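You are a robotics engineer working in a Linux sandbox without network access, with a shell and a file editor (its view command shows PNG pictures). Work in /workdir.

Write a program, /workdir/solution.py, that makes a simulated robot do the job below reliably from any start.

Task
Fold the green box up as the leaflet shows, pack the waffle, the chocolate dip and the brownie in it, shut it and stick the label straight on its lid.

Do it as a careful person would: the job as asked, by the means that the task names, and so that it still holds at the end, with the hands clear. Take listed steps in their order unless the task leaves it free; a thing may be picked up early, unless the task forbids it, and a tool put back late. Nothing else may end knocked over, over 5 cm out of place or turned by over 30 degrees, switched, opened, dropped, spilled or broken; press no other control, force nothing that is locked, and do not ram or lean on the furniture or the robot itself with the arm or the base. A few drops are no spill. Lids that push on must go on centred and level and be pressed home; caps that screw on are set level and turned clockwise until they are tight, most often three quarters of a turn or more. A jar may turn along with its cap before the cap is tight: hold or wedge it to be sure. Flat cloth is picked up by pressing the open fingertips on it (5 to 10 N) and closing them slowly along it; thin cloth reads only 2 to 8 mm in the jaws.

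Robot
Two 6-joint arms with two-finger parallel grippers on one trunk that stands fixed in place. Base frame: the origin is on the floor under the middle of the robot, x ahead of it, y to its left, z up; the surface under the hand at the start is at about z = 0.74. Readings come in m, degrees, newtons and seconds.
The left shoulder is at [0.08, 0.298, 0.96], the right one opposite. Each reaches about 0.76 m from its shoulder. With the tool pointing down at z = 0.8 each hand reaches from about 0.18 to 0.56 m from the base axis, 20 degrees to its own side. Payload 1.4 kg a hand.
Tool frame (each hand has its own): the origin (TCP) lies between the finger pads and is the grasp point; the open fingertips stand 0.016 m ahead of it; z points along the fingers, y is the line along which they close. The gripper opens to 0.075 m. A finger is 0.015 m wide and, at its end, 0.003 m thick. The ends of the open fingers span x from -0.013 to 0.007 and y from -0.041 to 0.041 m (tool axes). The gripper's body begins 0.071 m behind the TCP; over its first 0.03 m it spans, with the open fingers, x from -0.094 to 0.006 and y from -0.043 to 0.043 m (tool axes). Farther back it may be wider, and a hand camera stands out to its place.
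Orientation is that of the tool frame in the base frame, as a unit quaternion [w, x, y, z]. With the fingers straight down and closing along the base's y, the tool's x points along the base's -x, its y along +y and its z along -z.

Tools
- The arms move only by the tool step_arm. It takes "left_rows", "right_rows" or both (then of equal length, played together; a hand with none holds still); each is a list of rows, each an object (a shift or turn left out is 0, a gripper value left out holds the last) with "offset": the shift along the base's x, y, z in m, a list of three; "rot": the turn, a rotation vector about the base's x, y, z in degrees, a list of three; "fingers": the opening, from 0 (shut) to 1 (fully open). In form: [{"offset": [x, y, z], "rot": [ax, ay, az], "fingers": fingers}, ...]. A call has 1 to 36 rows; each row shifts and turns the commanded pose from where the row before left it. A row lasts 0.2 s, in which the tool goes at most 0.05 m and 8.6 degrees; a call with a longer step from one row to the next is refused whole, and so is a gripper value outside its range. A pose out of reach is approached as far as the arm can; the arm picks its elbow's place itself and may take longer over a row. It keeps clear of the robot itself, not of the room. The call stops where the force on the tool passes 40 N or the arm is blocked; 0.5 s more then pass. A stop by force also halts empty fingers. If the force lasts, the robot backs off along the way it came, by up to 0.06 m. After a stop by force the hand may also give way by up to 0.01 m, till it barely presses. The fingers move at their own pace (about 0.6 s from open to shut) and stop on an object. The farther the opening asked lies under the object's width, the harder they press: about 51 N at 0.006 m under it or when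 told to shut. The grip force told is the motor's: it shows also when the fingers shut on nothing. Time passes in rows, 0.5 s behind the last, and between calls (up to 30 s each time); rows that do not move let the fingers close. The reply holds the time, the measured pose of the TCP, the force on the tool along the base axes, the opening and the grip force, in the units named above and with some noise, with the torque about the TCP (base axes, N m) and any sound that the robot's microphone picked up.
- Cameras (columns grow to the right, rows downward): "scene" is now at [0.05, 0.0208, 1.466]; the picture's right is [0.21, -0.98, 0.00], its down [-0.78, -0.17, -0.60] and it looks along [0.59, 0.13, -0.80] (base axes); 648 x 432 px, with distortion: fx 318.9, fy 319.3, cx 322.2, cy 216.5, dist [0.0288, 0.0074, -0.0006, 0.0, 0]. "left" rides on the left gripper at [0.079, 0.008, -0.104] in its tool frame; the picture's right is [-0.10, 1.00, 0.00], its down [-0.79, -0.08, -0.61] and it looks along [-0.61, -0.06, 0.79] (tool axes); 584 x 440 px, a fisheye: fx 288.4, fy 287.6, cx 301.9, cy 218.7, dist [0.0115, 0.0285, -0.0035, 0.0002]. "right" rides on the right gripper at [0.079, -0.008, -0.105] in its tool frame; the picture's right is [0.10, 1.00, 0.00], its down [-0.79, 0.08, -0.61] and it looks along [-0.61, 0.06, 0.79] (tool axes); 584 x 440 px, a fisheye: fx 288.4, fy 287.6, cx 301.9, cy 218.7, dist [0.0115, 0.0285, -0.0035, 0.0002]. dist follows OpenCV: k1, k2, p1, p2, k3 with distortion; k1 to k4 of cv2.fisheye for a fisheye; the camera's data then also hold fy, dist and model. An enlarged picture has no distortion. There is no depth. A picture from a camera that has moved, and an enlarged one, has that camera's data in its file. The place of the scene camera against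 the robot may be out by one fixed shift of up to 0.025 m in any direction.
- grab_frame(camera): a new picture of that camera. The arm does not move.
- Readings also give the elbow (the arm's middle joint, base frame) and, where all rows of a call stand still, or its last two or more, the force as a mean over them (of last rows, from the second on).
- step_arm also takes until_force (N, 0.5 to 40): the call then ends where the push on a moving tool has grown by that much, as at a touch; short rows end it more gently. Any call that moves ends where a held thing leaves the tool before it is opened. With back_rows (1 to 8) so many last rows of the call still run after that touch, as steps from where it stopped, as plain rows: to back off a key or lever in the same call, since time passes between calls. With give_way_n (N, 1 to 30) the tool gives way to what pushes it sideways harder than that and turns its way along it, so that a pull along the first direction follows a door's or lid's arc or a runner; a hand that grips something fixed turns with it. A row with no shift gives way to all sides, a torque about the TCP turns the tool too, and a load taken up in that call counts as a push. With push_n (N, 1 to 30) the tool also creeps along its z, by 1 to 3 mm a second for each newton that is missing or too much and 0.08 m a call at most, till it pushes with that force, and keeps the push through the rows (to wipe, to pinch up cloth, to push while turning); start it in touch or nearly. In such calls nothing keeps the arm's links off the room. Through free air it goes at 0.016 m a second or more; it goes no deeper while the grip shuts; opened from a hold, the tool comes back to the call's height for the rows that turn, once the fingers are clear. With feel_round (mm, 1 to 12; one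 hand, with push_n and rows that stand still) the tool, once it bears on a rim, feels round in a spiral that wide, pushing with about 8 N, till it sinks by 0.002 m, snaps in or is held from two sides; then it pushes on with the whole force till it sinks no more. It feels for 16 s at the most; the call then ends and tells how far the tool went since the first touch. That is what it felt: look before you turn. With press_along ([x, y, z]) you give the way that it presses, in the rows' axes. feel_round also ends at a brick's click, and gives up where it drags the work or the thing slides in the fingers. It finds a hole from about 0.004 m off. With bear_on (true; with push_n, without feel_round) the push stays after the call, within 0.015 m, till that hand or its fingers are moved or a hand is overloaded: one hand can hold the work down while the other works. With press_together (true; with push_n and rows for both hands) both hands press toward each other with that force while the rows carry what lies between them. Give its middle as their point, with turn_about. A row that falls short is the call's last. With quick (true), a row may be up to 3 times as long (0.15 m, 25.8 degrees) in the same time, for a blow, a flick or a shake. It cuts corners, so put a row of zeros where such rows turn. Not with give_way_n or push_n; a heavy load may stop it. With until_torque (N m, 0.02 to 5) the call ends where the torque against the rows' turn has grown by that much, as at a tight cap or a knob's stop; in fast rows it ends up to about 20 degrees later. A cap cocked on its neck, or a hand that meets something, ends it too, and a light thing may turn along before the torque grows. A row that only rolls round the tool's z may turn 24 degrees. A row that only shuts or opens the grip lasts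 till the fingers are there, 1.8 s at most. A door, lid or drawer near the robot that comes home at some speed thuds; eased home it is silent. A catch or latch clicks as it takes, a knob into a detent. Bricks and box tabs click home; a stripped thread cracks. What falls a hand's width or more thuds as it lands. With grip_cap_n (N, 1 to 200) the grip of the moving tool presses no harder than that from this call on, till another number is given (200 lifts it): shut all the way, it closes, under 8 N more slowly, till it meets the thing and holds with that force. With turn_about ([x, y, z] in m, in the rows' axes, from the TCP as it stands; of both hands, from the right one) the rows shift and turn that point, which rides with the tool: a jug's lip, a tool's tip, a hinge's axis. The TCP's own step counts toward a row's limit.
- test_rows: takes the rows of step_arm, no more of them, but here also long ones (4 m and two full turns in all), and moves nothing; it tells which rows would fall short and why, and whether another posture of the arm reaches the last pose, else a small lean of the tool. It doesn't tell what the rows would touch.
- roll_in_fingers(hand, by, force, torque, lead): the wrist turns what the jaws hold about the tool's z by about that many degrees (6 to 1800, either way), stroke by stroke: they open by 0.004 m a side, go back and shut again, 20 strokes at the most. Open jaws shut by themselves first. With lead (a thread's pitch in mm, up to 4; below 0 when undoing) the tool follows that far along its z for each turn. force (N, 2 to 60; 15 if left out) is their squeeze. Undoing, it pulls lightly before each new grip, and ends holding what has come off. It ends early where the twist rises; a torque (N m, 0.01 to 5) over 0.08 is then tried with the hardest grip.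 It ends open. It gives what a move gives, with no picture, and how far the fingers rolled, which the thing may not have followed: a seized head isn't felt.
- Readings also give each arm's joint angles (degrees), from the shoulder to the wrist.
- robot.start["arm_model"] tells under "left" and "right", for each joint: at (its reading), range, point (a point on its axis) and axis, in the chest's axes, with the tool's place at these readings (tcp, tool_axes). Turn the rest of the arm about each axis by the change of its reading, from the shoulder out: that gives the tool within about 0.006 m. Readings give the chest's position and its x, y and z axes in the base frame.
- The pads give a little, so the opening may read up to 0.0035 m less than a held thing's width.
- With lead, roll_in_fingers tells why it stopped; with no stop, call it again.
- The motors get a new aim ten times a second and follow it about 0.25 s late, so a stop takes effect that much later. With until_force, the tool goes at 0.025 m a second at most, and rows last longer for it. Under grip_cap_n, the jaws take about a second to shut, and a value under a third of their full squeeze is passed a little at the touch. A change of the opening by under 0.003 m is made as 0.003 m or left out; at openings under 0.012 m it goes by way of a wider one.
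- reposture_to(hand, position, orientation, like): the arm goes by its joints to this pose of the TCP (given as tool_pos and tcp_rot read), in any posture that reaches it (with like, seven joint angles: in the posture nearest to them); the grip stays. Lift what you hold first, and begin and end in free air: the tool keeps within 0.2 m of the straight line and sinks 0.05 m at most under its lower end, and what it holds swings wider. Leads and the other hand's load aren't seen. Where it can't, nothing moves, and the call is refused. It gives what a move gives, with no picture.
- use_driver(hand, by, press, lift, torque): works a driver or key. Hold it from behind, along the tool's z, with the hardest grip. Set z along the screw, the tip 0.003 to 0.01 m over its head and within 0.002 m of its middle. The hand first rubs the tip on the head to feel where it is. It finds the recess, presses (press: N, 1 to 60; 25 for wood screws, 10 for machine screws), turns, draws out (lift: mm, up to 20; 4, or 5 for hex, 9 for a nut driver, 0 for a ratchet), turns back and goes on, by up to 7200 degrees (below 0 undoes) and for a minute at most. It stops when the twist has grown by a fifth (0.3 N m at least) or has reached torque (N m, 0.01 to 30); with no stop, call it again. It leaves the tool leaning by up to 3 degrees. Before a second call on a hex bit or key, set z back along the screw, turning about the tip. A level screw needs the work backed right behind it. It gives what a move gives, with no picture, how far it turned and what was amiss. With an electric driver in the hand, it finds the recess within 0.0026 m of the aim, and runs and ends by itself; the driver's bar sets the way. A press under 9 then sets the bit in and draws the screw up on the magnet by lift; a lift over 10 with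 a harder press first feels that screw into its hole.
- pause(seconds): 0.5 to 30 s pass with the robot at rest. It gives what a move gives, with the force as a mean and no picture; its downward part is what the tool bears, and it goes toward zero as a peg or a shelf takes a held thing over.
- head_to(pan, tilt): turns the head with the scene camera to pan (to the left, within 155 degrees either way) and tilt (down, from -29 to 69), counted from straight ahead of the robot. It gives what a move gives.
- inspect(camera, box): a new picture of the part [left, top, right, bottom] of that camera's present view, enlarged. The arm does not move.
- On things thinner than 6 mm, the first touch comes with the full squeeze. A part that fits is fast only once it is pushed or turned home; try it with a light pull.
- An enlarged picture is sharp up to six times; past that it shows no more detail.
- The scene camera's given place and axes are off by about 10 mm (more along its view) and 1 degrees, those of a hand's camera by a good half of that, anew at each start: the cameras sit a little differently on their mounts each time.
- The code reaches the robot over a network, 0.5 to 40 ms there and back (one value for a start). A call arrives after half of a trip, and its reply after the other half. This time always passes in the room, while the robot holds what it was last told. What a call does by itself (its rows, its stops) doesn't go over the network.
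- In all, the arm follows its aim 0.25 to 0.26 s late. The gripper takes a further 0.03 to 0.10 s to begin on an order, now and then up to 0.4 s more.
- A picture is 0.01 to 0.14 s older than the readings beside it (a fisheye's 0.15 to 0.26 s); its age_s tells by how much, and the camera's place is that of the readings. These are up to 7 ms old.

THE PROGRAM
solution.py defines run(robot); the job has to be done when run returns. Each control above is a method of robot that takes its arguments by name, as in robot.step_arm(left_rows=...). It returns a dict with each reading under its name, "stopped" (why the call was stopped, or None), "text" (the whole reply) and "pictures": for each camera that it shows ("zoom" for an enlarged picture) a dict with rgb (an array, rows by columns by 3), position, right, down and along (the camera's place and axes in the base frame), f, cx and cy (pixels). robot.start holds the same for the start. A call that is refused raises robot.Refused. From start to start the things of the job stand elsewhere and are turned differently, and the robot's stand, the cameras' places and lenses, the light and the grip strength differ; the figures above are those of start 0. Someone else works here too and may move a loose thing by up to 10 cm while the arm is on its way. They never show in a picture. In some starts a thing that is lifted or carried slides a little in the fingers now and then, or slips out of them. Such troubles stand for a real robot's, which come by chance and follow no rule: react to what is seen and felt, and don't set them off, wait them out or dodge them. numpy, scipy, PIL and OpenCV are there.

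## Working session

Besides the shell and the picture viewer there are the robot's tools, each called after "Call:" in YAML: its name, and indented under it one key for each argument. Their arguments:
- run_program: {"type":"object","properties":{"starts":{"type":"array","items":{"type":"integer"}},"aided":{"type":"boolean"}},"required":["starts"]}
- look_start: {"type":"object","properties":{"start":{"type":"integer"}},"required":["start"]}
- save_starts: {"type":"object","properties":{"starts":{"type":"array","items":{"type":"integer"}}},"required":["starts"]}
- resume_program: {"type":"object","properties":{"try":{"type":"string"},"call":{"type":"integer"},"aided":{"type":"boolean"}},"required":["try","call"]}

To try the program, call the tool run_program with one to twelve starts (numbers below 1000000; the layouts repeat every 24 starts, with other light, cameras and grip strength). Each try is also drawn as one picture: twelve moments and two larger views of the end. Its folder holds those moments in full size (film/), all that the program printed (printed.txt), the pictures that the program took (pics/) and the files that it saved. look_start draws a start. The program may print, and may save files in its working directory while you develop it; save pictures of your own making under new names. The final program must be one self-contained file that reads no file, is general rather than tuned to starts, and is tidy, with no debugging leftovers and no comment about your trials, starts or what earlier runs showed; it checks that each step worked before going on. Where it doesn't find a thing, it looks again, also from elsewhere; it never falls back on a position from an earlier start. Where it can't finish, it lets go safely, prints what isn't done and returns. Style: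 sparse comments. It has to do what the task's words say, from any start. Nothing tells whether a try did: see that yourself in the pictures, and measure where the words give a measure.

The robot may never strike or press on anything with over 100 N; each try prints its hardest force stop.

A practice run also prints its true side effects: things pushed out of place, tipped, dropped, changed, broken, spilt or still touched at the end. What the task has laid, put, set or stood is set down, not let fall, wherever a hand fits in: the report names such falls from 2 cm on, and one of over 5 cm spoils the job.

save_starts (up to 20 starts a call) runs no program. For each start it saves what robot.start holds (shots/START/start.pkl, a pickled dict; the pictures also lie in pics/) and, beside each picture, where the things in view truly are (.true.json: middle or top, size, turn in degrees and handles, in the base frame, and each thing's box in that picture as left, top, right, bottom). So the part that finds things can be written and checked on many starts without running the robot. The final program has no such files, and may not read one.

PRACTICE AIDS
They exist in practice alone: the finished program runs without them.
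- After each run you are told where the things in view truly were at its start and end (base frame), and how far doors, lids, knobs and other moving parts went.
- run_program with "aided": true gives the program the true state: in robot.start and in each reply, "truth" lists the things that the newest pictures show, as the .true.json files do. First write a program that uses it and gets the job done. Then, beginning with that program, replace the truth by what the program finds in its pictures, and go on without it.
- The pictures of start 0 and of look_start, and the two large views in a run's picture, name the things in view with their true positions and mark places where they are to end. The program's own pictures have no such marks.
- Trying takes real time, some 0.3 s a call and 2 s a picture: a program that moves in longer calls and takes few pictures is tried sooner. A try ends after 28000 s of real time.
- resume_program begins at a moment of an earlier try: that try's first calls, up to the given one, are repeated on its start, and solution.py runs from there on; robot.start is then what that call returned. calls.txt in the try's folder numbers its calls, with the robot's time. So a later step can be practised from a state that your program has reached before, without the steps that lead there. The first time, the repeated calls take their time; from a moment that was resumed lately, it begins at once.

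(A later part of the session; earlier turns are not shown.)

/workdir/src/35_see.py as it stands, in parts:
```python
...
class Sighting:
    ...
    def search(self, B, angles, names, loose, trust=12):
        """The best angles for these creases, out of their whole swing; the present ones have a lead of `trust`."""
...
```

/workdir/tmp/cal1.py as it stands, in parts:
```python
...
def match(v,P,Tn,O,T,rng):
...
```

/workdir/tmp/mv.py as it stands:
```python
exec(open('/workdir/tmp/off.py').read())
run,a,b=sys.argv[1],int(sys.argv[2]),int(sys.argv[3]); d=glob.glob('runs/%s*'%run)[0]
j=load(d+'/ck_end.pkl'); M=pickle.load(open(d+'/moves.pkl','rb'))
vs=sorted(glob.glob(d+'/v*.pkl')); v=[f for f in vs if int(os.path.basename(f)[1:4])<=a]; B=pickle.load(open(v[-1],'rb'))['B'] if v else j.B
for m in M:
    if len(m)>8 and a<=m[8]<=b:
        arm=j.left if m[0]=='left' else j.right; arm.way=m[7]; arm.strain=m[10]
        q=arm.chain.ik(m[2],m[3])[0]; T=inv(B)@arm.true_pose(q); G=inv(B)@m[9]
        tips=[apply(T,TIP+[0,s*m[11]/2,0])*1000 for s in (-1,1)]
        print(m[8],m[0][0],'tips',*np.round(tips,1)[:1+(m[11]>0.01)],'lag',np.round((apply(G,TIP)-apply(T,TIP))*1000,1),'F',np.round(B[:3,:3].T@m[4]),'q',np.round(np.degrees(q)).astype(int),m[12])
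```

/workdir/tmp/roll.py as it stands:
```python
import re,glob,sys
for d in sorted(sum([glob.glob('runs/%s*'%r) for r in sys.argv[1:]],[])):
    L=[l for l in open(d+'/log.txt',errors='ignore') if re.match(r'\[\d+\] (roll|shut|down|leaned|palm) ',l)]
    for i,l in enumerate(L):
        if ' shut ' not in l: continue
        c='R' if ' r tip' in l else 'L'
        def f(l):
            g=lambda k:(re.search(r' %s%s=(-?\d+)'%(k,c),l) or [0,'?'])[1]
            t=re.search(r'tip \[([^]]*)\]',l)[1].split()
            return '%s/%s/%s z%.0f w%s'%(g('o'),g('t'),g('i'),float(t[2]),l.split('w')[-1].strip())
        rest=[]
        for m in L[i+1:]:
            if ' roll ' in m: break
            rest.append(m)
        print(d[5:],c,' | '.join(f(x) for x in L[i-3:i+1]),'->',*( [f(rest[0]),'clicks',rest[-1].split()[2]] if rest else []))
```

```bash
cd /workdir; python3 tmp/roll.py 083 082 | cut -c1-150; for s in 73 74; do echo "== $s"; sed -n '/CKPT free/,$p' runs/085_start$s/log.txt | grep -vE "CKPT|route" | sed -E 's/(feL|oL|tL|iL|wL|wR)=[-0-9\/!]* //g' | cut -c1-190 | head -32; done
```

```text
083_start40 R 91/60/11 z68 w37 | 90/85/51 z40 w35 | 90/88/49 z24 w50 | 90/88/76 z21 w22 -> 89/83/84 z25 w19 clicks 0
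083_start40 R 90/62/53 z52 w36 | 90/73/62 z39 w36 | 90/72/64 z23 w49 | 90/80/88 z22 w18 -> 89/74/94 z25 w20 clicks 0
083_start62 R 91/76/19 z60 w33 | 90/87/51 z38 w35 | 89/92/52 z14 w51 | 90/70/110 z13 w10 -> 90/69/111 z14 w10 clicks 2
083_start62 L 90/93/13 z72 w35 | 90/99/40 z50 w36 | 90/99/46 z23 w50 | 90/85/80 z24 w27 ->
083_start62 L 90/59/66 z50 w36 | 90/70/75 z33 w35 | 90/70/79 z12 w50 | 90/68/112 z14 w16 -> 90/78/102 z12 w9 clicks 2
== 73
[317] roll box [0.432, 0.057, 0.742] -93 tilt 0 | beL=104 beR=95 oR=77 tR=12 iR=28 r tip [132.2  18.1  95. ] err [-2.7  0.1 -1.5] F [ 3. -3.  0.] g0.1 w62
[318] roll box [0.432, 0.057, 0.741] -93 tilt 0 | beL=104 feR=92 beR=95 oR=90 tR=20 iR=40 r tip [91.7 14.7 71.7] err [-3.8 -3.3 -4.8] F [ 1. -0.  2.] g0.1 w62
[319] roll box [0.432, 0.059, 0.741] -93 tilt 0 | beL=105 feR=96 beR=100 oR=91 tR=21 iR=44 r tip [86.3 13.9 71.7] err [-0.7 -4.1  1.7] F [12. -4.  7.] g2.2 w48
[320] roll box [0.432, 0.061, 0.741] -93 tilt 0 | beL=106 feR=98 beR=101 oR=91 tR=27 iR=58 r tip [85.6 14.8 66.2] err [-4.6 -3.2  4.3] F [ 7. -1.  8.] g2.2 w37
[321] roll box [0.432, 0.061, 0.741] -93 tilt 0 | beL=106 feR=97 beR=100 oR=91 tR=70 iR=67 r tip [81.  14.1 38.6] err [-5.8 -3.9 -6.3] F [ 6. -2.  6.] g1.9 w37
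[322] roll box [0.432, 0.062, 0.741] -93 tilt 0 | beL=106 feR=93 beR=95 oR=90 tR=76 iR=70 r tip [76.8 14.9 16.7] err [-11.8  -3.1  -3.7] F [ 4. -2.  3.] g2.9 w48
[325] shut box [0.433, 0.064, 0.742] -92 tilt 0 | beL=105 feR=90 beR=90 oR=90 tR=68 iR=112 r tip [92.2 16.1 15. ] err [ 3.6 -1.9 -5.3] F [ 5. -2.  7.] g33.9 w11
[328] down 0 box [0.432, 0.064, 0.741] -93 tilt 0 | beL=106 feR=90 beR=90 oR=90 tR=68 iR=112 r tip [91.8 14.7 15.6] err [-8.2 -3.3 -6.4] F [-4.  1. 13.] g13.1 w10
[330] leaned 0 box [0.432, 0.064, 0.742] -93 tilt 0 | beL=106 feR=90 beR=90 oR=90 tR=69 iR=110 r tip [95.1 18.9 14.8] err [ -4.9 -11.1  -2.2] F [-2.  0. -0.] g6.4 w12
[331] palm 0 box [0.433, 0.064, 0.741] -93 tilt 0 | beL=105 feR=90 beR=90 oR=90 tR=69 iR=110 r tip [92.8 21.4 15. ] err [-7.2 -8.6  5. ] F [ 3. -4. 22.] g5.5 w12
[332] palm 0 box [0.433, 0.064, 0.741] -93 tilt 0 | beL=105 feR=90 beR=90 oR=90 tR=69 iR=110 r tip [93.7 19.4 11.4] err [ -6.3 -10.6   1.4] F [ 1. -4. 28.] g5.1 w12
[333] palm 0 box [0.433, 0.064, 0.741] -93 tilt 0 | beL=105 feR=90 beR=90 oR=90 tR=69 iR=109 r tip [93.8 17.9  9.1] err [ -6.2 -12.1  -0.9] F [ 1. -3. 32.] g4.8 w12
[338] look outerR topR innerR [432, 61] -93  F=87 B=88 beL=90/106! feR=90 beR=107/89! oR=51 tR=89 iR=16  1080/49 
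[340] roll box [0.432, 0.065, 0.741] -93 tilt 0 | beL=107 feR=90 beR=91 oR=90 tR=42 iR=66 r tip [83.  14.4 72.6] err [-1.  -3.6 -3.9] F [11. -4.  5.] g0.7 w70
[341] roll box [0.432, 0.07, 0.741] -94 tilt 0 | beL=109 feR=95 beR=97 oR=90 tR=42 iR=66 r tip [84.4 12.2 64.4] err [-2.6 -5.8 -5.7] F [11. -2.  8.] g1.4 w49
[342] roll box [0.429, 0.072, 0.741] -96 tilt 0 | beL=110 feR=94 beR=97 oR=90 tR=56 iR=81 r tip [85.6  0.4 45.7] err [ -4.6 -17.6 -16.2] F [4. 1. 2.] g1.6 w34
[343] roll box [0.428, 0.072, 0.741] -96 tilt 0 | B=89 beL=111 feR=91 beR=93 oR=90 tR=60 iR=89 r tip [79.7 -2.5 27.6] err [ -7.  -20.5 -17.3] F [ 5. -2.  3.] g1.5 w35
[343] trying the side doesn't roll in
[348] look outerR topR innerR [424, 67] -98  F=86 B=89 beL=90/112! feR=86 beR=107/89! oR=57 tR=-7 iR=119  1081/67 
[350] roll box [0.422, 0.073, 0.742] -99 tilt 0 | beL=112 feR=90 beR=91 oR=90 tR=42 iR=66 r tip [81.4 14.7 72.2] err [-2.6 -3.3 -4.2] F [10. -4.  3.] g1.9 w71
[351] roll box [0.422, 0.078, 0.741] -100 tilt 0 | beL=114 feR=92 beR=93 oR=90 tR=42 iR=66 r tip [83.7 13.3 66.3] err [-3.3 -4.7 -3.7] F [10. -1.  7.] g1.1 w48
[352] roll box [0.421, 0.079, 0.741] -101 tilt 0 | B=89 beL=116 feR=92 beR=94 oR=90 tR=51 iR=75 r tip [83.9  2.3 49.1] err [ -6.2 -15.7 -12.9] F [3. 0. 1.] g0.7 w36
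[353] roll box [0.42, 0.079, 0.741] -102 tilt 0 | B=89 beL=116 feR=92 beR=94 oR=90 tR=59 iR=88 r tip [79.2 -2.1 29.4] err [ -7.6 -20.1 -15.5] F [ 7. -2.  4.] g1.7 w36
[353] trying the side doesn't roll in
[358] look outerR topR innerR [418, 74] -103 ERR[3, 0, 1] F=86 B=88 beL=91/117! feR=87 beR=107/89! oR=57 tR=-10 iR=124  1022/95 
[360] roll box [0.416, 0.078, 0.741] -104 tilt 0 | beL=117 feR=90 beR=91 oR=90 tR=42 iR=66 r tip [83.5 14.9 72.2] err [-0.5 -3.1 -4.3] F [10. -3.  4.] g1.5 w70
[361] roll box [0.416, 0.083, 0.741] -105 tilt 0 | B=89 beL=119 feR=93 beR=95 oR=90 tR=42 iR=66 r tip [85.9 12.4 63.8] err [-1.1 -5.6 -6.3] F [12. -2.  9.] g1.1 w48
[362] roll box [0.416, 0.084, 0.741] -105 tilt 0 | B=89 beL=120 feR=93 beR=96 oR=90 tR=51 iR=75 r tip [86.4  5.4 48.7] err [ -3.8 -12.6 -13.2] F [ 3. -1.  2.] g0.9 w36
[363] roll box [0.415, 0.084, 0.741] -106 tilt 0 | B=89 beL=120 feR=92 beR=96 oR=90 tR=60 iR=86 r tip [81.9  1.4 30.4] err [ -4.9 -16.6 -14.5] F [ 7. -2.  5.] g1.8 w35
[364] TEXT right r10 meet the other arm; 0.003 m and 3.0
[364] roll box [0.415, 0.084, 0.741] -106 tilt 0 | B=89 beL=120 feR=92 beR=93 oR=90 tR=57 iR=86 r tip [74.5  4.5 13.9] err [-14.1 -13.5  -6.5] F [ 6. -2.  2.] g1.6 w50
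[367] shut box [0.416, 0.084, 0.741] -105 tilt 0 | B=89 beL=119 feR=90 beR=90 oR=90 tR=68 iR=112 r tip [93.4  3.9  9.5] err [  4.8 -14.1 -10.8] F [ 3. -1.  4.] g36.5 w9
== 74
[376] roll box [0.426, 0.043, 0.742] -90 tilt 0 | beL=102 beR=96 oR=74 tR=15 iR=29 r tip [132.5  16.6  97.2] err [-2.3 -1.4  0.7] F [ 2. -4.  0.] g0.0 w62
[377] roll box [0.426, 0.043, 0.741] -90 tilt 0 | beL=102 feR=91 beR=96 oR=90 tR=21 iR=38 r tip [89.2 13.3 75.2] err [-6.3 -4.7 -1.3] F [ 2. -2.  2.] g0.8 w62
[378] roll box [0.426, 0.045, 0.741] -90 tilt 0 | beL=103 feR=99 beR=103 oR=91 tR=22 iR=40 r tip [84.3 12.3 74.3] err [-2.6 -5.7  4.3] F [11. -7.  8.] g2.0 w49
[379] roll box [0.425, 0.047, 0.741] -90 tilt 0 | beL=103 feR=100 beR=104 oR=91 tR=29 iR=53 r tip [85.2 12.2 68.1] err [-5.  -5.8  6.2] F [6. 0. 9.] g3.1 w37
[380] roll box [0.425, 0.047, 0.741] -90 tilt 0 | beL=103 feR=95 beR=98 oR=90 tR=76 iR=60 r tip [80.9 12.8 40.6] err [-5.9 -5.2 -4.3] F [ 5. -0.  6.] g2.9 w36
[381] roll box [0.425, 0.047, 0.741] -90 tilt 0 | beL=103 feR=90 beR=91 oR=90 tR=85 iR=56 r tip [73.8 11.5 21.2] err [-14.8  -6.5   0.8] F [ 5. -2.  4.] g1.8 w50
[384] shut box [0.425, 0.049, 0.741] -90 tilt 0 | beL=103 feR=90 beR=90 oR=90 tR=72 iR=108 r tip [91.7 10.1 19.4] err [ 3.1 -7.9 -1. ] F [ 4. -2.  5.] g39.5 w9
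[387] down 0 box [0.423, 0.044, 0.741] -90 tilt 0 | beL=102 feR=90 beR=90 oR=90 tR=67 iR=110 r tip [96.3  9.7 20.7] err [-3.7 -8.3 -1.3] F [-1.  0. 13.] g13.8 w12
[389] leaned 0 box [0.424, 0.043, 0.742] -90 tilt 0 | beL=102 feR=90 beR=90 oR=90 tR=70 iR=107 r tip [98.  11.8 18.5] err [ -2.  -18.2   1.5] F [-1. -0.  0.] g5.7 w15
[390] palm 0 box [0.425, 0.043, 0.741] -89 tilt 0 | beL=102 feR=90 beR=90 oR=90 tR=70 iR=107 r tip [96.7 16.7 16.9] err [ -3.3 -13.3   6.9] F [ 5. -6. 24.] g6.4 w15
[391] palm 0 box [0.425, 0.043, 0.741] -89 tilt 0 | beL=102 feR=90 beR=90 oR=90 tR=70 iR=107 r tip [97.7 16.2 13.4] err [ -2.3 -13.8   3.4] F [ 4. -7. 28.] g6.8 w15
[392] palm 0 box [0.425, 0.043, 0.741] -89 tilt 0 | beL=102 feR=90 beR=90 oR=90 tR=70 iR=107 r tip [98.9 13.9 11.6] err [ -1.1 -16.1   1.6] F [ 5. -5. 35.] g6.4 w15
[397] look outerR topR innerR [422, 46] -89  F=87 B=88 beL=99/102 feR=93 beR=97/89 oR=52 tR=100 iR=9  1127/46 
[399] roll box [0.421, 0.049, 0.741] -92 tilt 0 | beL=105 feR=90 beR=91 oR=90 tR=49 iR=64 r tip [79.1  6.6 74.9] err [ -4.9 -11.4  -1.5] F [ 8. -4.  1.] g1.6 w71
[400] roll box [0.419, 0.055, 0.741] -93 tilt 0 | beL=108 feR=94 beR=96 oR=90 tR=49 iR=63 r tip [79.1  5.6 68.5] err [ -7.9 -12.4  -1.6] F [12. -2.  8.] g1.7 w48
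[401] roll box [0.416, 0.058, 0.741] -95 tilt 0 | B=88 beL=110 feR=94 beR=96 oR=90 tR=61 iR=70 r tip [ 77.8 -13.2  47.6] err [-12.4 -31.2 -14.3] F [2. 3. 1.] g0.9 w36
[401] trying the side doesn't roll in
[406] look outerR topR innerR [408, 61] -98  F=87 B=88 beL=99/112! feR=90 beR=97/91 oR=54 tR=48 iR=67  1221/33 
[408] roll box [0.408, 0.062, 0.741] -100 tilt 0 | beL=113 feR=91 beR=91 oR=90 tR=49 iR=63 r tip [81.   8.7 75.5] err [-3.  -9.3 -0.9] F [10. -3.  5.] g1.8 w70
[409] roll box [0.407, 0.067, 0.741] -101 tilt 0 | beL=116 feR=93 beR=95 oR=90 tR=49 iR=63 r tip [82.3  4.9 66.1] err [ -4.7 -13.1  -3.9] F [11. -1. 10.] g1.2 w48
[410] roll box [0.404, 0.07, 0.741] -103 tilt 0 | B=88 beL=118 feR=93 beR=96 oR=90 tR=60 iR=72 r tip [82.2 -7.9 49.9] err [ -7.9 -25.9 -12. ] F [ 3. -0.  2.] g1.2 w34
[410] trying the side doesn't roll in
[415] look outerR topR innerR [401, 71] -105 ERR[2, -3, 0] F=85 B=87 beL=99/119! feR=93 beR=97/89 oR=54 tR=57 iR=59  1003/125 
[417] roll box [0.4, 0.073, 0.741] -106 tilt 0 | B=88 beL=120 feR=91 beR=92 oR=90 tR=49 iR=63 r tip [82.  10.5 75.6] err [-2.  -7.5 -0.9] F [11. -2.  4.] g1.0 w70
[418] roll box [0.399, 0.078, 0.741] -108 tilt 0 | B=88 beL=122 feR=93 beR=96 oR=90 tR=49 iR=63 r tip [84.7  5.7 63.9] err [ -2.3 -12.3  -6.1] F [11. -0.  8.] g1.6 w48
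[419] roll box [0.397, 0.08, 0.741] -109 tilt 0 | B=88 beL=123 feR=93 beR=96 oR=90 tR=63 iR=73 r tip [84.7 -5.1 49. ] err [ -5.5 -23.1 -13. ] F [ 5. -0.  3.] g1.8 w34
[419] trying the side doesn't roll in
[424] look outerR topR innerR [393, 80] -111 ERR[1, -3, 0] F=85 B=85 beL=99/124! feR=95 beR=97/89 oR=54 tR=56 iR=62  952/88 
[426] roll box [0.394, 0.082, 0.741] -111 tilt 0 | B=88 beL=125 feR=91 beR=92 oR=90 tR=49 iR=64 r tip [82.4 10.7 75.1] err [-1.6 -7.3 -1.4] F [12. -2.  6.] g1.7 w71
[427] roll box [0.392, 0.085, 0.741] -113 tilt 0 | B=88 beL=127 feR=92 beR=94 oR=90 tR=49 iR=63 r tip [86.6  6.  63. ] err [ -0.4 -12.   -7. ] F [10. -0.  7.] g1.1 w48
[428] roll box [0.391, 0.088, 0.741] -114 tilt 0 | B=88 beL=128 feR=92 beR=95 oR=90 tR=62 iR=71 r tip [85.7 -3.2 47.7] err [ -4.5 -21.2 -14.2] F [4. 1. 1.] g0.9 w36
[428] trying the side doesn't roll in
```

```bash
cd /workdir; cat > tmp/roll2.py <<'E'
import re,glob,sys
for d in sorted(sum([glob.glob('runs/%s*'%r) for r in sys.argv[1:]],[])):
    L=[l for l in open(d+'/log.txt',errors='ignore') if re.match(r'\[\d+\] (roll|shut|again|down|leaned|palm) ',l)]
    for i,l in enumerate(L):
        if ' shut ' not in l: continue
        c='R' if ' r tip' in l else 'L'
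        def f(l):
            g=lambda k:(re.search(r' %s%s=(-?\d+)'%(k,c),l) or [0,'?'])[1]
            t=re.search(r'tip \[([^]]*)\]',l)[1].split(); k=l.split()
            return '%s%s %s/%s z%.0f w%s F%.0f'%(k[1][0],k[2] if k[2]!='box' else '',g('t'),g('i'),float(t[2]),l.split('w')[-1].strip(),float(re.search(r'F \[([^]]*)\]',l)[1].split()[2]))
        rest=[]
        for m in L[i+1:]:
            if ' roll ' in m: break
            rest.append(m)
        print(d[5:8]+d[14:],c,' | '.join(f(x) for x in [l]+rest))
E
python3 tmp/roll2.py 085 | cut -c1-200
```

```text
08564 R s 69/111 z14 w13 F5 | d0 77/103 z15 w10 F13 | l2 80/100 z10 w10 F2 | p2 88/92 z12 w10 F22 | p2 88/92 z8 w10 F29 | p2 88/92 z8 w10 F34
08564 L s 68/112 z13 w17 F5 | d0 77/103 z15 w9 F17 | l0 80/101 z14 w9 F13 | p2 84/96 z10 w9 F33
08565 R s 71/109 z18 w10 F4 | d0 70/110 z18 w9 F17 | l0 76/103 z17 w12 F2 | p2 86/94 z13 w11 F22 | p2 86/94 z10 w11 F27 | p2 86/94 z8 w11 F30
08565 L s 68/112 z15 w15 F9 | d0 75/106 z9 w9 F9 | l2 81/99 z9 w9 F18 | p2 85/96 z7 w9 F32
08567 R s 57/122 z9 w16 F4 | d0 60/120 z11 w9 F11 | l0 61/118 z13 w9 F6 | p0 62/118 z13 w9 F28 | p0 62/117 z8 w9 F33
08567 R s 58/121 z10 w10 F4 | d0 58/121 z11 w9 F10 | l0 60/119 z15 w11 F-1 | p2 81/99 z14 w10 F23 | p2 86/94 z12 w10 F27 | p2 87/94 z9 w10 F31
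08567 L s 68/112 z14 w16 F8 | d0 75/105 z11 w9 F10 | l0 77/104 z11 w9 F16 | p2 82/99 z10 w9 F31
08568 R s 58/122 z9 w16 F6 | d0 60/120 z10 w9 F15 | l0 67/113 z15 w10 F6 | p2 89/91 z13 w10 F28 | p2 89/91 z8 w10 F32
08568 L s 72/108 z18 w16 F8 | d0 77/103 z19 w9 F15 | l0 78/102 z17 w9 F10 | p2 80/100 z17 w9 F27 | p2 80/100 z14 w9 F33
08569 R s 71/109 z16 w12 F5 | d0 76/105 z16 w10 F12 | l2 81/99 z14 w10 F3 | p2 88/93 z14 w10 F23 | p2 88/93 z9 w10 F27 | p2 88/93 z7 w10 F33
08569 L s 71/109 z18 w17 F8 | d0 79/101 z17 w9 F15 | l2 80/100 z17 w9 F6 | p2 80/100 z16 w9 F24 | p2 81/99 z12 w9 F29 | p2 84/97 z9 w9 F34
08570 R s 88/78 z26 w20 F3 | a 70/106 z21 w12 F-4 | d0 68/100 z25 w21 F8 | l0 75/92 z24 w22 F1 | p0 80/87 z22 w23 F14 | p0 83/83 z17 w25 F15 | p0 85/81 z16 w25 F21 | p0 85/81 z15 w25 F25
08571 R s 69/111 z18 w14 F6 | d2 80/100 z17 w10 F12 | l2 80/100 z12 w10 F3 | p2 89/91 z12 w10 F21 | p2 90/91 z9 w10 F27 | p2 90/91 z6 w10 F32
08571 L s 69/111 z18 w17 F7 | d0 77/103 z18 w9 F14 | l0 78/103 z17 w9 F11 | p0 79/101 z15 w9 F28 | p2 80/101 z14 w9 F33
08572 R s 68/112 z18 w14 F6 | d0 74/106 z16 w10 F13 | l2 80/100 z13 w10 F4 | p2 87/94 z14 w10 F23 | p2 88/92 z9 w10 F28 | p2 88/92 z7 w10 F35
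08572 L s 69/111 z17 w17 F7 | d0 76/104 z17 w9 F14 | l0 78/102 z16 w9 F12 | p2 80/101 z14 w9 F30 | p2 80/100 z12 w9 F35
08573 R s 68/112 z15 w11 F7 | d0 68/112 z16 w10 F13 | l0 69/110 z15 w12 F-0 | p0 69/110 z15 w12 F22 | p0 69/110 z11 w12 F28 | p0 69/109 z9 w12 F32
08573 R s 68/112 z10 w9 F4 | d0 64/114 z11 w12 F12 | l0 70/107 z12 w14 F6 | p0 70/107 z14 w14 F25 | p0 70/107 z10 w14 F29 | p0 70/107 z9 w14 F33
08574 R s 72/108 z19 w9 F5 | d0 67/110 z21 w12 F13 | l0 70/107 z18 w15 F0 | p0 70/107 z17 w15 F24 | p0 70/107 z13 w15 F28 | p0 70/107 z12 w15 F35
08575 R s 58/122 z13 w10 F3 | d0 58/121 z14 w9 F13 | l0 59/119 z12 w11 F10 | p0 69/109 z14 w11 F30 | p0 69/109 z10 w11 F34
```

```bash
cd /workdir; diff src_bak_083/60_fold.py src/60_fold.py | head -60; ls runs | cut -c1-3 | uniq -c | tail -12 | tr '\n' ' '; echo; for r in 079 080 081 082 083; do for d in runs/${r}_*; do grep -E "\] up box" $d/log.txt | sed -E 's/.*\| //; s/(F|fe.|be.|w.|B|lid)=[-0-9\/!]* //g; s/ tip .*//' | awk '{c=toupper($NF); s=""; for(i=1;i<NF;i++) if (substr($i,2,1)==c) s=s" "$i; printf "%s;", s}'; done; echo; done
```

```text
85c85,86
<         hold, harder = holder.load.copy(), min(self.attempt, 2)
---
>         hold, harder = holder.load.copy(), self.attempt % 3
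>         least = np.clip(np.degrees((self.to_feeder(apply(self.B, mm(s * 242, v, 0))) - 0.048) / OPEN), 1, 6 - 5 * (self.attempt % 4 == 3))
88c89
<             return arm.eased(self.at((s * (crease + x), v, z), (-s * tan(np.interp(x, [110, 135], [7, 1])), 0, -1),
---
>             return arm.eased(self.at((s * (crease + x), v, z), (-s * tan(np.interp(x, [110, 135], [7, least])), 0, -1),
168c169
<             self.go({arm: path}, step=0.008, loads={arm: self.turning(path[-1], (0, -61.6, 0), (-1, 0, 0), torque)})
---
>             self.go({arm: path}, step=0.005 if angles[0] > 100 else 0.008, loads={arm: self.turning(path[-1], (0, -61.6, 0), (-1, 0, 0), torque)})
217c218
<             ([(126, 41), (116, 46)], 4), ([(100, 52), (86, 59)], 2), ([polar(45, 102), polar(55, 104)], 0.5),
---
>             ([(128, 37), (124, 39)], 7), ([(116, 45)], 4), ([(100, 52), (86, 59)], 2), ([polar(45, 102), polar(55, 104)], 0.5),
318a320,327
>         for _ in range(2):
>             if 0.017 < arm.width < 0.036:
>                 # The tabs are caught on the floor: squeeze again, lower down.
>                 self.grip(arm, (arm.width + 0.008) / OPEN, grip_cap_n=200)
>                 self.go({arm: [tip(64, 10, -10, 50)] * 3}, step=0.004, loads={arm: [0, 0, -9]})
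>                 self.bear({arm: np.zeros(3)}, 2)
>                 self.grip(arm, 0.0)
>                 self.trace("again", arm)
341,342d349
<         self.play({arm: [arm.T] * 3}, loads={arm: [0, 0, -12]})
<         self.grip(arm, 0.0, grip_cap_n=30)
      6 074       1 075       1 076       1 077       6 078       8 079       8 080      10 081       2 082       2 083       6 084      12 085 
 oL=9; oL=69 tL=45 iL=8;; oR=68 tR=48 iR=13; oL=23 tL=25; oR=71 tR=40 iR=15; oL=68 tL=42 iL=11; oR=56 tR=60 iR=13; oL=13 tL=27; oL=70 tL=42 iL=10;; oR=70 tR=43 iR=12;; oL=71 tL=42 iL=9; oL=65 tL=51 iL=12; oR=66 tR=22 iR=42; oL=64 tL=50 iL=11; oR=1; oR=1;; oR=69 tR=43 iR=7; oL=70 tL=41 iL=14; oR=8; oR=61 tR=53 iR=13;
; oL=69 tL=46 iL=9;; oR=73 tR=37 iR=12; oL=69 tL=45 iL=11;; oR=68 tR=48 iR=12; oL=5; oL=68 tL=46 iL=10;;;;;;; oL=70 tL=42 iL=13;; oR=71 tR=42 iR=10; oL=67 tL=45 iL=12;; oR=75 tR=38 iR=14; oL=65 tL=54 iL=9;; oR=74 tR=37 iR=12; oL=67 tL=46 iL=12;; oR=69 tR=44 iR=12;
 oL=70 tL=42 iL=12;; oR=72 tR=41 iR=12; oL=70 tL=43 iL=12; oR=70 tR=40 iR=12; oL=62 tL=49 iL=11;; oR=71 tR=39 iR=10; oL=13 tL=28; oL=71 tL=42 iL=8; oR=6; oR=6; oR=65 tR=50 iR=12; oL=69 tL=42 iL=12;; oR=64 tR=52 iR=14; oL=5; oL=68 tL=47 iL=9;; oR=70 tR=41 iR=12; oL=68 tL=45 iL=11; oR=66 tR=48 iR=15; oL=14 tL=28; oL=72 tL=43 iL=8;; oR=70 tR=45 iR=10; oL=67 tL=47 iL=11; oR=9; oR=24 iR=4; oL=68 tL=45 iL=10;; oR=72 tR=40 iR=12;

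 oL=15 tL=28; oL=72 tL=43 iL=8; oR=6; oR=68 tR=45 iR=10; oL=1; oL=1;;; oL=21 tL=24; oL=76 tL=37 iL=8;; oR=70 tR=41 iR=10;
```

```bash
cd /workdir; cat src/57_layout.py src/55_slide.py; for s in 64 65 67 69 70 72; do grep -m1 toff runs/085_start$s/log.txt;  grep -m1 "\] survey" runs/085_start$s/log.txt | cut -c1-170; done
```

```text
# ---------------------------------------------------------------- making room

BLANK = np.r_[EDGE_POINT[EDGE_OPEN][::2], grid(np.arange(-0.2, 0.21, 0.04), (-0.03, 0.01, 0.04)),
              grid(np.arange(-0.12, 0.13, 0.04), np.arange(-0.1, 0.23, 0.04))]


def elbow_room(side, wide):
    """Where the fingers work beside the flat blank, in the box frame."""
    return np.r_[grid(side * np.arange(0.24, 0.245 + wide + 0.005, 0.005), np.arange(-0.015, 0.095, 0.015)),
                 grid(side * np.arange(0.15, 0.165 + wide, 0.01), np.arange(-0.15, 0.18, 0.02))]


class Arranger(Packer):
    def choose_place(self):
        """Where the box is folded, packed and shut: lid away from the robot, and far enough from the feeder."""
        x = max(0.422, self.table_front + 0.07)
        for y in np.arange(0.05, 0.22, 0.005):
            self.place = pose([x, y, TABLE + CARD], rz(-90))
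            if (self.to_feeder(apply(self.place, elbow_room(1, 0.048))).min() > 0
                    and self.to_feeder(apply(self.place, BLANK)).min() > 0.02):
                break
        y = max(0.02, apply(self.feeder, patch(FEEDER, 1))[:, 1].max() + 0.16)
        places = [pose([max(0.438, x) + dx, y, TABLE + CARD], rz(-90)) for dx in (0, 0.015, -0.012, 0.03)]
        self.last_place = next((B for B in places if self.label_plans(B)), places[0])
        self.packing_place = pose([min(self.last_place[0, 3] + 0.035, 0.485), y + 0.01, TABLE + CARD], rz(-66 + 110 * (y - 0.02)))
        self.open_box = cKDTree(box_points(self.packing_place, UPRIGHT))
        note("places", *(np.round(B[:2, 3] * 1000) for B in (self.place, self.packing_place, self.last_place)))

    def slide_route(self):
        """Poses that take the blank to its place: to a spot with room, round, and on."""
        start, goal = (np.r_[apply(T, HUB)[:2], yaw_of(T)] for T in (self.B, self.place))
        turn = wrap(goal[2] - start[2])
        now = apply(self.B, BLANK)
        room = min(0.02, self.to_feeder(now).min() - 0.002)
        farthest = max(now[:, 0].max(), apply(self.place, BLANK)[:, 0].max()) + 0.012
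        best = np.inf, None
        for by in (turn, turn - 360 * np.sign(turn))[:1 + (abs(turn) > 100)]:
            end = np.r_[goal[:2], start[2] + by]
            routes = [[start, end]] + [[start, (x, y, start[2] + early * by), (x, y, end[2]), end] for early in (0, 0.3)
                                       for x in goal[0] + np.array([-0.03, 0, 0.03]) for y in np.arange(-0.04, 0.22, 0.025)]
            for route in routes:
                stops = [pose([x, y, TABLE + CARD], rz(yaw)) @ pose(-HUB) for a, b in zip(route, route[1:])
                         for x, y, yaw in np.linspace(a, b, int(np.linalg.norm(np.subtract(b, a) * [50, 50, 0.15])) + 2)[1:]]
                swept = np.array([apply(T, BLANK) for T in stops])
                cost = (len(stops) + 4000 * max(0, room - self.to_feeder(swept).min())
                        + 3000 * max(0, swept[..., 0].max() - farthest) + 100 * swept[..., 1].max())
                if cost < best[0]:
                    best = cost, stops
        return best[1]

    def needed(self, route):
        return np.concatenate([apply(T, BLANK) for T in route]
                              + [apply(self.place, elbow_room(-1, 0.022)), apply(self.packing_place, patch(mm(260, 200), 0.03))])

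    def arrange(self):
        """Slides the blank to its place, with the food out of its way and where it can be picked up later."""
        self.tried, moves = np.zeros(len(SPOTS)), dict.fromkeys(FOOD, 0)
        for _ in range(30):
            if len(self.food) < len(FOOD):
                self.survey()
                continue
            route = self.slide_route()
            taken = self.needed(route)
            blocking = [name for name, F in self.food.items() if distance(F, FOOD[name], taken).min() < 0.005]
            d, a = gap(self.B, self.place)
            placed = d < 0.009 and a < 3
            if placed and not blocking:
                blocking = [name for name, F in self.food.items() if not self.packing(name, F) and moves[name] < 3]
            if blocking:
                name = max(blocking, key=lambda name: self.food[name][1, 3])
                moves[name] += 1
                self.trying(self.move_aside, name, np.r_[taken, apply(self.B, BLANK)])
                self.park([self.left])
                self.survey()
            elif not placed:
                turned = np.cumsum([gap(A, B)[1] for A, B in zip([self.B] + route, route)])
                stage = [T for T, by in zip(route, turned) if by <= turned[-1] / (turned[-1] // 62 + 1) + 3]
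                self.trying(self.drag, self.drag_paths(stage))
                self.park()
                self.B = find_blank(self.scene())
                self.survey()
            else:
                return
        raise Trouble("the flat box can't be brought to a place for folding" if len(self.food) == len(FOOD) else "some food was not found")
# ---------------------------------------------------------------- sliding the blank

HUB = mm(0, 45, 0)
# Near the panels' corners the table holds the blank least against a fingertip that presses on it.
SPOTS = mm(*[(s * u, v, 0) for s in (-1, 1) for u, v in (
    (88, -117), (90, -61), (90, 61), (82, 130), (76, 249), (175, 46), (175, -46), (128, 92), (128, -92), (120, 195))])


class Slider(Watcher):
    def to_feeder(self, P):
        return np.minimum(distance(self.feeder, FEEDER, P), distance(self.feeder @ LABEL_ON_FEEDER, LABEL, P))

    def pressing(self, arm, point):
        ahead = np.interp(point[0], [0.31, 0.42], [-0.25, 0.1])
        return arm.eased(tool(point, (ahead, 0.3 * arm.side, -1), (-1, 0, 0)), np.array([0, -1.0, 0]))

    def drag_paths(self, route):
        """The hands' paths for two spots of the blank, well apart, that they can follow along this route."""
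        tracks = np.array([apply(B, SPOTS) for B in [self.B] + through(self.B, route, 0.01, 3)])
        P = box_points(np.eye(4), self.angles)
        crowded = (np.linalg.norm((P[P[:, 2] > 0.008, None] - SPOTS)[..., :2], axis=-1) < 0.06).any(0)
        costs = []
        for arm in self.arms:
            reach = np.linalg.norm(tracks[..., :2] - arm.chain.points[0, :2], axis=-1)
            costs.append((np.maximum(reach - 0.43, 0) + 5 * np.maximum(max(0.31, self.table_front + 0.025) - tracks[..., 0], 0)
                          + 5 * np.maximum(0.1 - self.to_feeder(tracks), 0)).max(0) + self.tried + crowded)
        apart = tracks[:, :, None] - tracks[:, None]
        cost = (costs[0][:, None] + costs[1] + 3 * np.maximum(0.15 - apart[..., 1].min(0), 0)
                - 0.3 * np.minimum(np.linalg.norm(apart[0], axis=-1), 0.3))
        chosen = list(np.unravel_index(cost.argmin(), cost.shape))
        self.tried[chosen] += 0.008
        return {arm: [self.pressing(arm, point) for point in tracks[:, k]] for arm, k in zip(self.arms, chosen)}

    def drag(self, paths):
        """Presses two fingertips on the card and takes them along these paths."""
        first = {arm: path[0] for arm, path in paths.items()}
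        self.play({arm: self.transit(arm, lifted(arm.goal, 0.1), raised(T, 0.1)) + [raised(T, 0.06), raised(T, 0.025)]
                   for arm, T in first.items()}, 0.0, grip_cap_n=200)
        self.go(first, step=0.006)
        down = np.array([0, 0, -12.0])
        self.bear({arm: down for arm in self.arms}, 3)
        start = {arm: -arm.lag * [1, 1, 0] for arm in self.arms}
        lead = dict(start)
        count = len(paths[self.left])
        for k in [*range(1, count, 6), *[count - 1] * 3]:
            self.play({arm: [shifted(T, lead[arm]) for T in path[k:k + 6]] + [shifted(path[k:k + 6][-1], lead[arm])] for arm, path in paths.items()},
                      loads={arm: down + 3.5 * unit(apply(path[k], TIP) - apply(path[k - 1], TIP)) for arm, path in paths.items()})
            late = {arm: (arm.lag - lead[arm] + start[arm]) * [1, 1, 0] for arm in self.arms}
            self.trace("dragged %s" % np.round([1000 * np.linalg.norm(v) for v in late.values()]))
            lead = {arm: np.clip(lead[arm] + 0.8 * late[arm], -0.03, 0.03) for arm in self.arms}
            if k + 6 >= count and max(np.linalg.norm(v) for v in late.values()) < 0.003:
                break
        self.play({arm: [arm.T] * 3 + [raised(arm.T, dz) for dz in (0.01, 0.03)] for arm in self.arms},
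                  loads={arm: np.zeros(3) for arm in self.arms})
[43] toff [ 4.9 -4.5  0. ] 1.1
[45] survey w[566, 347],152 e6/1 c[375, 431],-1 e4/0 b[318, 316],-7 e3/1 l[322, -260],-103 e3/1 packed
[43] toff [-4.6  0.2  0. ] 0.2
[45] survey w[566, 286],79 e3/-0 b[443, 237],64 e3/1 c[317, 399],-2 e6/-0 l[481, -405],-121 e3/0 packed
[43] toff [-1.5 -1.1  0. ] -0.5
[45] survey w[626, 261],128 e4/5 c[494, 275],0 e3/0 b[396, 400],42 e7/-0 l[514, -450],-100 e3/1 packed
[43] toff [-9.1  2.9  0. ] 0.2
[45] survey w[579, 229],55 e1/-2 c[633, 348],-1 e3/0 b[500, 361],21 e5/0 l[622, -359],-76 e3/1 packed
[43] toff [-2.7  1.4  0. ] -0.6
[45] survey w[581, 246],129 e5/0 c[429, 376],2 e4/-0 b[332, 290],113 e3/-1 l[337, -366],-91 e3/1 packed
[43] toff [-3.1  0.5  0. ] 0.4
[45] survey w[449, 403],129 e5/-0 c[315, 571],0 e5/-0 b[331, 398],169 e3/1 l[400, -276],-85 e4/1 packed
```

```bash
cd /workdir; sed -n '/== survey/,$p' runs/085_start66/log.txt | grep -vE "CKPT|route" | sed -E 's/ tip \[[^]]*\]//; s/ l\[[0-9, -]*\],[-0-9]*(,t0| e[0-9\/-]*)//' | cut -c1-190 | head -40
```

```text
[43] == survey cpu 6
[44] look  [388, 71] -122   1629/34 
[45] survey w[619, 267],112 e6/-0 c[478, 371],-1 e3/0 b[375, 336],45 e3/1 packed
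[45] == choose_place cpu 7
[45] places [422.  50.] [473.  30.] [438.  20.]
[45] == arrange cpu 13
[47] close brownie 0.80 [-1.  6. -4.] 0.2
[59] STOPPED stopped in row 3 (left hand): the held thing left the tool; the commanded pose is now the measured one
[60] gripped brownie w[640, 273, 749],-68,t0 c[495, 377, 748],37,t0 b[391, 344, 748],44,t0 l err [ 1.  -2.  -1.8] F [-0. -0.  4.] g3.5 w38
[66] set down w[640, 273, 749],-68,t0 c[495, 377, 748],37,t0 b[398, 350, 750],44,t0 l err [ 1.  -0.3 -1.1] F [ 0. -1. -2.] g3.7 w38
[70] look  [388, 71] -122   1640/24 
[71] survey w[619, 267],113 e6/-0 c[478, 371],0 e3/0 b[381, 344],44 e3/-0 packed
[73] close waffle 0.69 [21. 20. -2.] 1.3
[76] look  [388, 71] -122   1640/23 
[77] survey c[478, 371],0 e3/0 b[381, 344],44 e3/-0 w[619, 268],113 e6/-0 packed
[79] close waffle 0.69 [21. 19. -1.] 1.4
[82] look  [388, 71] -122   1625/38 
[83] survey c[478, 371],0 e3/0 b[381, 344],44 e3/1 w[619, 267],113 e6/-0 packed
[85] close waffle 0.70 [21. 19. -2.] 1.2
[88] look  [388, 71] -122   1632/32 
[89] survey c[478, 371],-1 e3/0 b[381, 344],44 e3/0 w[619, 268],113 e6/-0 packed
[91] close waffle 0.70 [21. 18. -2.] 1.2
[94] look  [388, 71] -122   1625/38 
[95] survey c[478, 371],-1 e3/0 b[380, 344],44 e3/1 w[618, 267],113 e7/-0 packed
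[97] close waffle 0.70 [21. 18. -1.] 1.0
[100] look  [388, 71] -122   1633/30 
[101] survey c[478, 371],-1 e3/0 b[381, 344],44 e3/0 w[619, 267],113 e6/-0 packed
[103] close waffle 0.70 [20. 18. -2.] 1.0
[106] look  [388, 71] -122   1624/39 
[107] survey c[478, 371],-1 e3/0 b[380, 344],45 e3/-0 w[619, 267],112 e6/-0 packed
[109] close waffle 0.69 [21. 19. -2.] 1.3
[112] look  [388, 71] -122   1633/30 
[113] survey c[478, 372],-2 e2/0 b[380, 344],44 e3/0 w[619, 267],113 e6/-0 packed
[115] close waffle 0.68 [19. 19. -4.] 1.1
[118] look  [388, 71] -122   1632/31 
[119] survey c[478, 371],-1 e3/0 b[381, 344],44 e3/0 w[619, 267],112 e6/-0 packed
[121] close waffle 0.70 [20. 18. -2.] 1.2
[124] look  [388, 71] -122   1633/31 
[125] survey c[478, 371],-1 e3/0 b[381, 344],45 e3/-0 w[619, 267],112 e6/-0 packed
[127] close waffle 0.70 [19. 18. -3.] 1.3
```

```bash
cd /workdir; python3 tmp/mv.py 085_start64 76 84 | cut -c1-130;  sed -n '/^\[7[5-9]\]/,/^\[9[3-9]\]/p' runs/085_start64/log.txt | cut -c1-170 | head -20; python3 tmp/mv.py 085_start68 122 134 | cut -c1-130; sed -n '/^\[12[0-9]\]/,/^\[14[3-9]\]/p' runs/085_start68/log.txt | cut -c1-170 | head
```

```text
76 l tips [ -80.1 -124.7   17.8] lag [-7.9  7.7  7.2] F [-1. -1.  0.] q [ 9 53 75 46 75 10] 
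76 r tips [186.4  44.3  21.4] lag [-11.4   1.7   3.6] F [0. 1. 0.] q [ 24  41 100  42  74  23] 
77 l tips [ -87.6 -117.3    0.6] lag [-0.4  0.3 -0.6] F [ 1. -0.  2.] q [ 9 55 75 42 75 10] 
77 r tips [178.   45.3  -0.7] lag [-3.   0.7  0.7] F [-1.  0.  1.] q [ 24  44 101  36  74  23] 
78 l tips [ -88.9 -119.1   -2.8] lag [0.9 2.1 2.8] F [-1.  0. 13.] q [ 9 56 75 41 76 10] 
78 r tips [177.4  45.9  -0.6] lag [-2.4  0.1  0.6] F [ 0.  1. 16.] q [ 24  44 101  36  74  23] 
79 l tips [ -68.3 -161.9   -3.6] lag [ 13.4 -14.4   3.6] F [-3.  8.  7.] q [ 6 44 98 27 75  7] 
79 r tips [176.9  41.9   0. ] lag [-0.  -7.6 -0. ] F [ 3.  6. 15.] q [ 24  44 100  37  74  24] 
80 l tips [ -40.9 -211.1   -3.7] lag [ 39.2 -14.1   3.7] F [-7.  4.  7.] q [  3  38 111  24  76   3] 
80 r tips [174.9  29.7  -0.7] lag [-8.2  7.   0.7] F [ 2.  1. 11.] q [ 26  44 100  36  74  26] 
81 l tips [  -1.3 -214.9   -4.4] lag [73.7 -5.4  4.4] F [-14.  -6.  17.] q [  9  34 116  23  82   6] 
81 r tips [145.4  78.8  -1. ] lag [-14.4  13.6   1. ] F [ 5. -5. 11.] q [20 46 97 34 75 21] 
82 l tips [   7.1 -202.5   -2.7] lag [129.5  22.    2.7] F [0. 1. 0.] q [ 12  34 115  25  83   9] 
82 r tips [135.1  90.2   0.4] lag [-51.8  43.8  -0.4] F [-3.  2.  2.] q [18 47 93 36 74 21] 
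83 l tips [   7.2 -201.7   -3.3] lag [0.2 0.5 0. ] F [-0.  1.  1.] q [ 12  34 115  25  83   9] 
84 l tips [  12.6 -194.    -1.9] [   5.8 -203.7   -3.8] lag [-1.8 -2.3 -0.4] F [-0.  2.  2.] q [ 13  35 115  25  82   9] 
[75] survey w[579, 360],151 e6/1 c[375, 432],-1 e4/0 b[318, 316],-7 e3/1 l[322, -260],-103 e3/1 packed
[79] dragged [20.  8.] box [0.47, 0.044, 0.742] -145 tilt 0 |  
[80] dragged [29. 15.] box [0.47, 0.053, 0.742] -147 tilt 0 |  
[81] dragged [46. 12.] box [0.498, 0.043, 0.742] -141 tilt 0 |  
[82] STOPPED stopped in row 3 (left hand): the force on the tool passed its limit at 40 N (the readings are from after the stop); the commanded pose is now the measured o
[82] trying stopped in row 3 (left hand): the force on the tool passed its limit at 40 N (the readings are from after the stop); the commanded pose is now the measured on
[91] look  [508, 45] -138   1591/24 
[92] survey w[579, 360],151 e6/1 c[375, 431],-1 e4/0 b[318, 316],-7 e3/1 l[322, -260],-103 e3/1 packed
[96] dragged [32. 10.] box [0.497, 0.036, 0.742] -135 tilt 0 |  
122 l tips [-135.2  -88.5   43.4] lag [3.1 2.6 0.9] F [-0.  1.  1.] q [ 12  26 117  35  74   6] 
123 l tips [-134.1  -82.9   44.5] lag [ 2.  -3.  -0.2] F [-1.  0. -2.] q [ 11  26 117  35  73   7] feL=10 F=17
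124 l tips [-425.9 -180.1  230.8] lag [ 4.2 -3.9  1.4] F [ 1. -2. -1.] q [-42   6  97  79  88 -21] 
126 l tips [ -50.5 -147.8    3.5] lag [8.1 3.7 2.5] F [ 1. -0.  2.] q [ 53  21 141   0  96 -46] 
127 l tips [ -45.4 -144.4    5.2] lag [3.  0.2 0.8] F [-2. -1.  2.] q [ 53  21 141  -1  96 -46] 
128 l tips [ -42.7 -129.9    5.2] lag [0.4 6.7 0.8] F [ 2. -3.  3.] q [ 52  22 141  -4  98 -48] 
129 l tips [ -43.2 -119.2   26.1] lag [ 0.9 13.8  4.8] F [-0. -6. -1.] q [ 50  18 138   3  96 -50] F=36
130 l tips [-42.4 -78.5  55.7] lag [ 0.2 -5.5 -6.7] F [-1. -5. -3.] q [ 45  16 132   6  97 -54] F=81
131 l tips [-42.2 -52.3  56.6] lag [ 0.  -4.2 -2.9] F [-2. -9.  1.] q [ 42  19 128   7  96 -57] F=105 oL=-1
132 l tips [-38.9 -33.3  51.6] lag [-3.3  3.1 -7.3] F [1. 0. 1.] q [ 40  23 124   7  95 -59] F=116 feL=3 oL=-0
133 r tips [30.8 21.2 -0.8] lag [-1.1 -1.1  0.8] F [ 1.  3. 19.] q [30 57 78 27 66 33] F=67 feL=10
134 l tips [-43.3 -37.2  49.3] lag [4.  3.9 1.5] F [ 1.  2. -1.] q [ 40  22 126   7  95 -59] F=63
[121] look front,fearL,fearR [419, 47] -91  F=24/24 feL=30 beL=98  1639/78 
[125] look fearL [419, 47] -91  F=16 feL=10 beL=98  1690/46 
[125] CKPT wall20 call 125
[132] STOPPED stopped in row 6 (right hand): the force on the tool passed its limit at 40 N (the readings are from after the stop); the commanded pose is now the measured
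[133] trying stopped in row 6 (right hand): the force on the tool passed its limit at 40 N (the readings are from after the stop); the commanded pose is now the measured 
[138] look front,fearL,fearR [474, 41] -98  F=61/60 feL=11/10 beL=104/95! feR=86/0!  1194/82 
[156] look  [423, 48] -90  F=60 feL=12 beL=106  1970/78 
[165] look  [424, 49] -90  F=60 feL=12 beL=106/95!  1553/91 
[177] flat box [0.424, 0.055, 0.741] -90 tilt 0 | F=162 feL=-79 beL=95 tL=1 feR=-79 beR=1 l tip [-44.8 -14.7  12.3] err [-2.8 -6.6 -4.1] F [  1. -11.  31.] g42.3 w0
[181] look front,fearL,fearR [424, 49] -90  F=95/94 feL=-42 beL=106/95! feR=-46/-44  1587/63 
```

```bash
cd /workdir; for d in runs/07[89]_* runs/08[0-3]_*; do grep -hE "\] gripped (waffle|brownie)" $d/log.txt | sed -E 's/\] gripped (.).*( g[0-9.]+)? w([0-9]+)$/ \1\3/; s/\[[0-9]+ //' | tr '\n' ' '; echo -n "| "; done; echo; grep -E "gripped waffle.* w4[0-3]$" runs/08*/log.txt | cut -c1-220; grep -hE "dragged" runs/085*/log.txt | sed -E 's/.*dragged \[ *([0-9]+)\. +([0-9]+)\.\].*/\1,\2/' | awk -F, '{m=$1>$2?$1:$2; b=int(m/5)*5; c[b]++} END{for(k in c) print k, c[k]}' | sort -n | tr '\n' ';'
```

```text
w48 w48 w48 | w47 b36 | w47 | b40 w46 | | w46 | w48 | w47 b36 w46 b0 b37 b54 | w47 b56 | w48 w48 b54 | b40 w46 | w49 | w55 b73 b73 b64 | w49 | b37 | b54 w48 b55 | w48 | w48 b57 | | w47 w49 w49 b55 | w48 | b40 b39 w48 w47 b56 | w49 | b37 | | w48 w48 b55 | w46 w46 b54 | b37 | w46 w46 b56 | | b55 w48 w48 w48 | w49 w47 b52 | w48 | w46 | w49 | w46 w41 b55 | 
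runs/083_start62/log.txt:[666] gripped waffle w[465, 563, 749],170,t0 c[480, 394, 748],-39,t0 b[372, 419, 748],159,t0 l[413, -370, 815],-90,t0 l tip [-486.6  216.5    5.9] err [-0.4  3.9  2. ] F [ 1. -6.  3.] w41
0 28;5 38;10 28;15 14;20 8;25 17;30 5;35 3;40 4;45 2;50 9;65 4;
```

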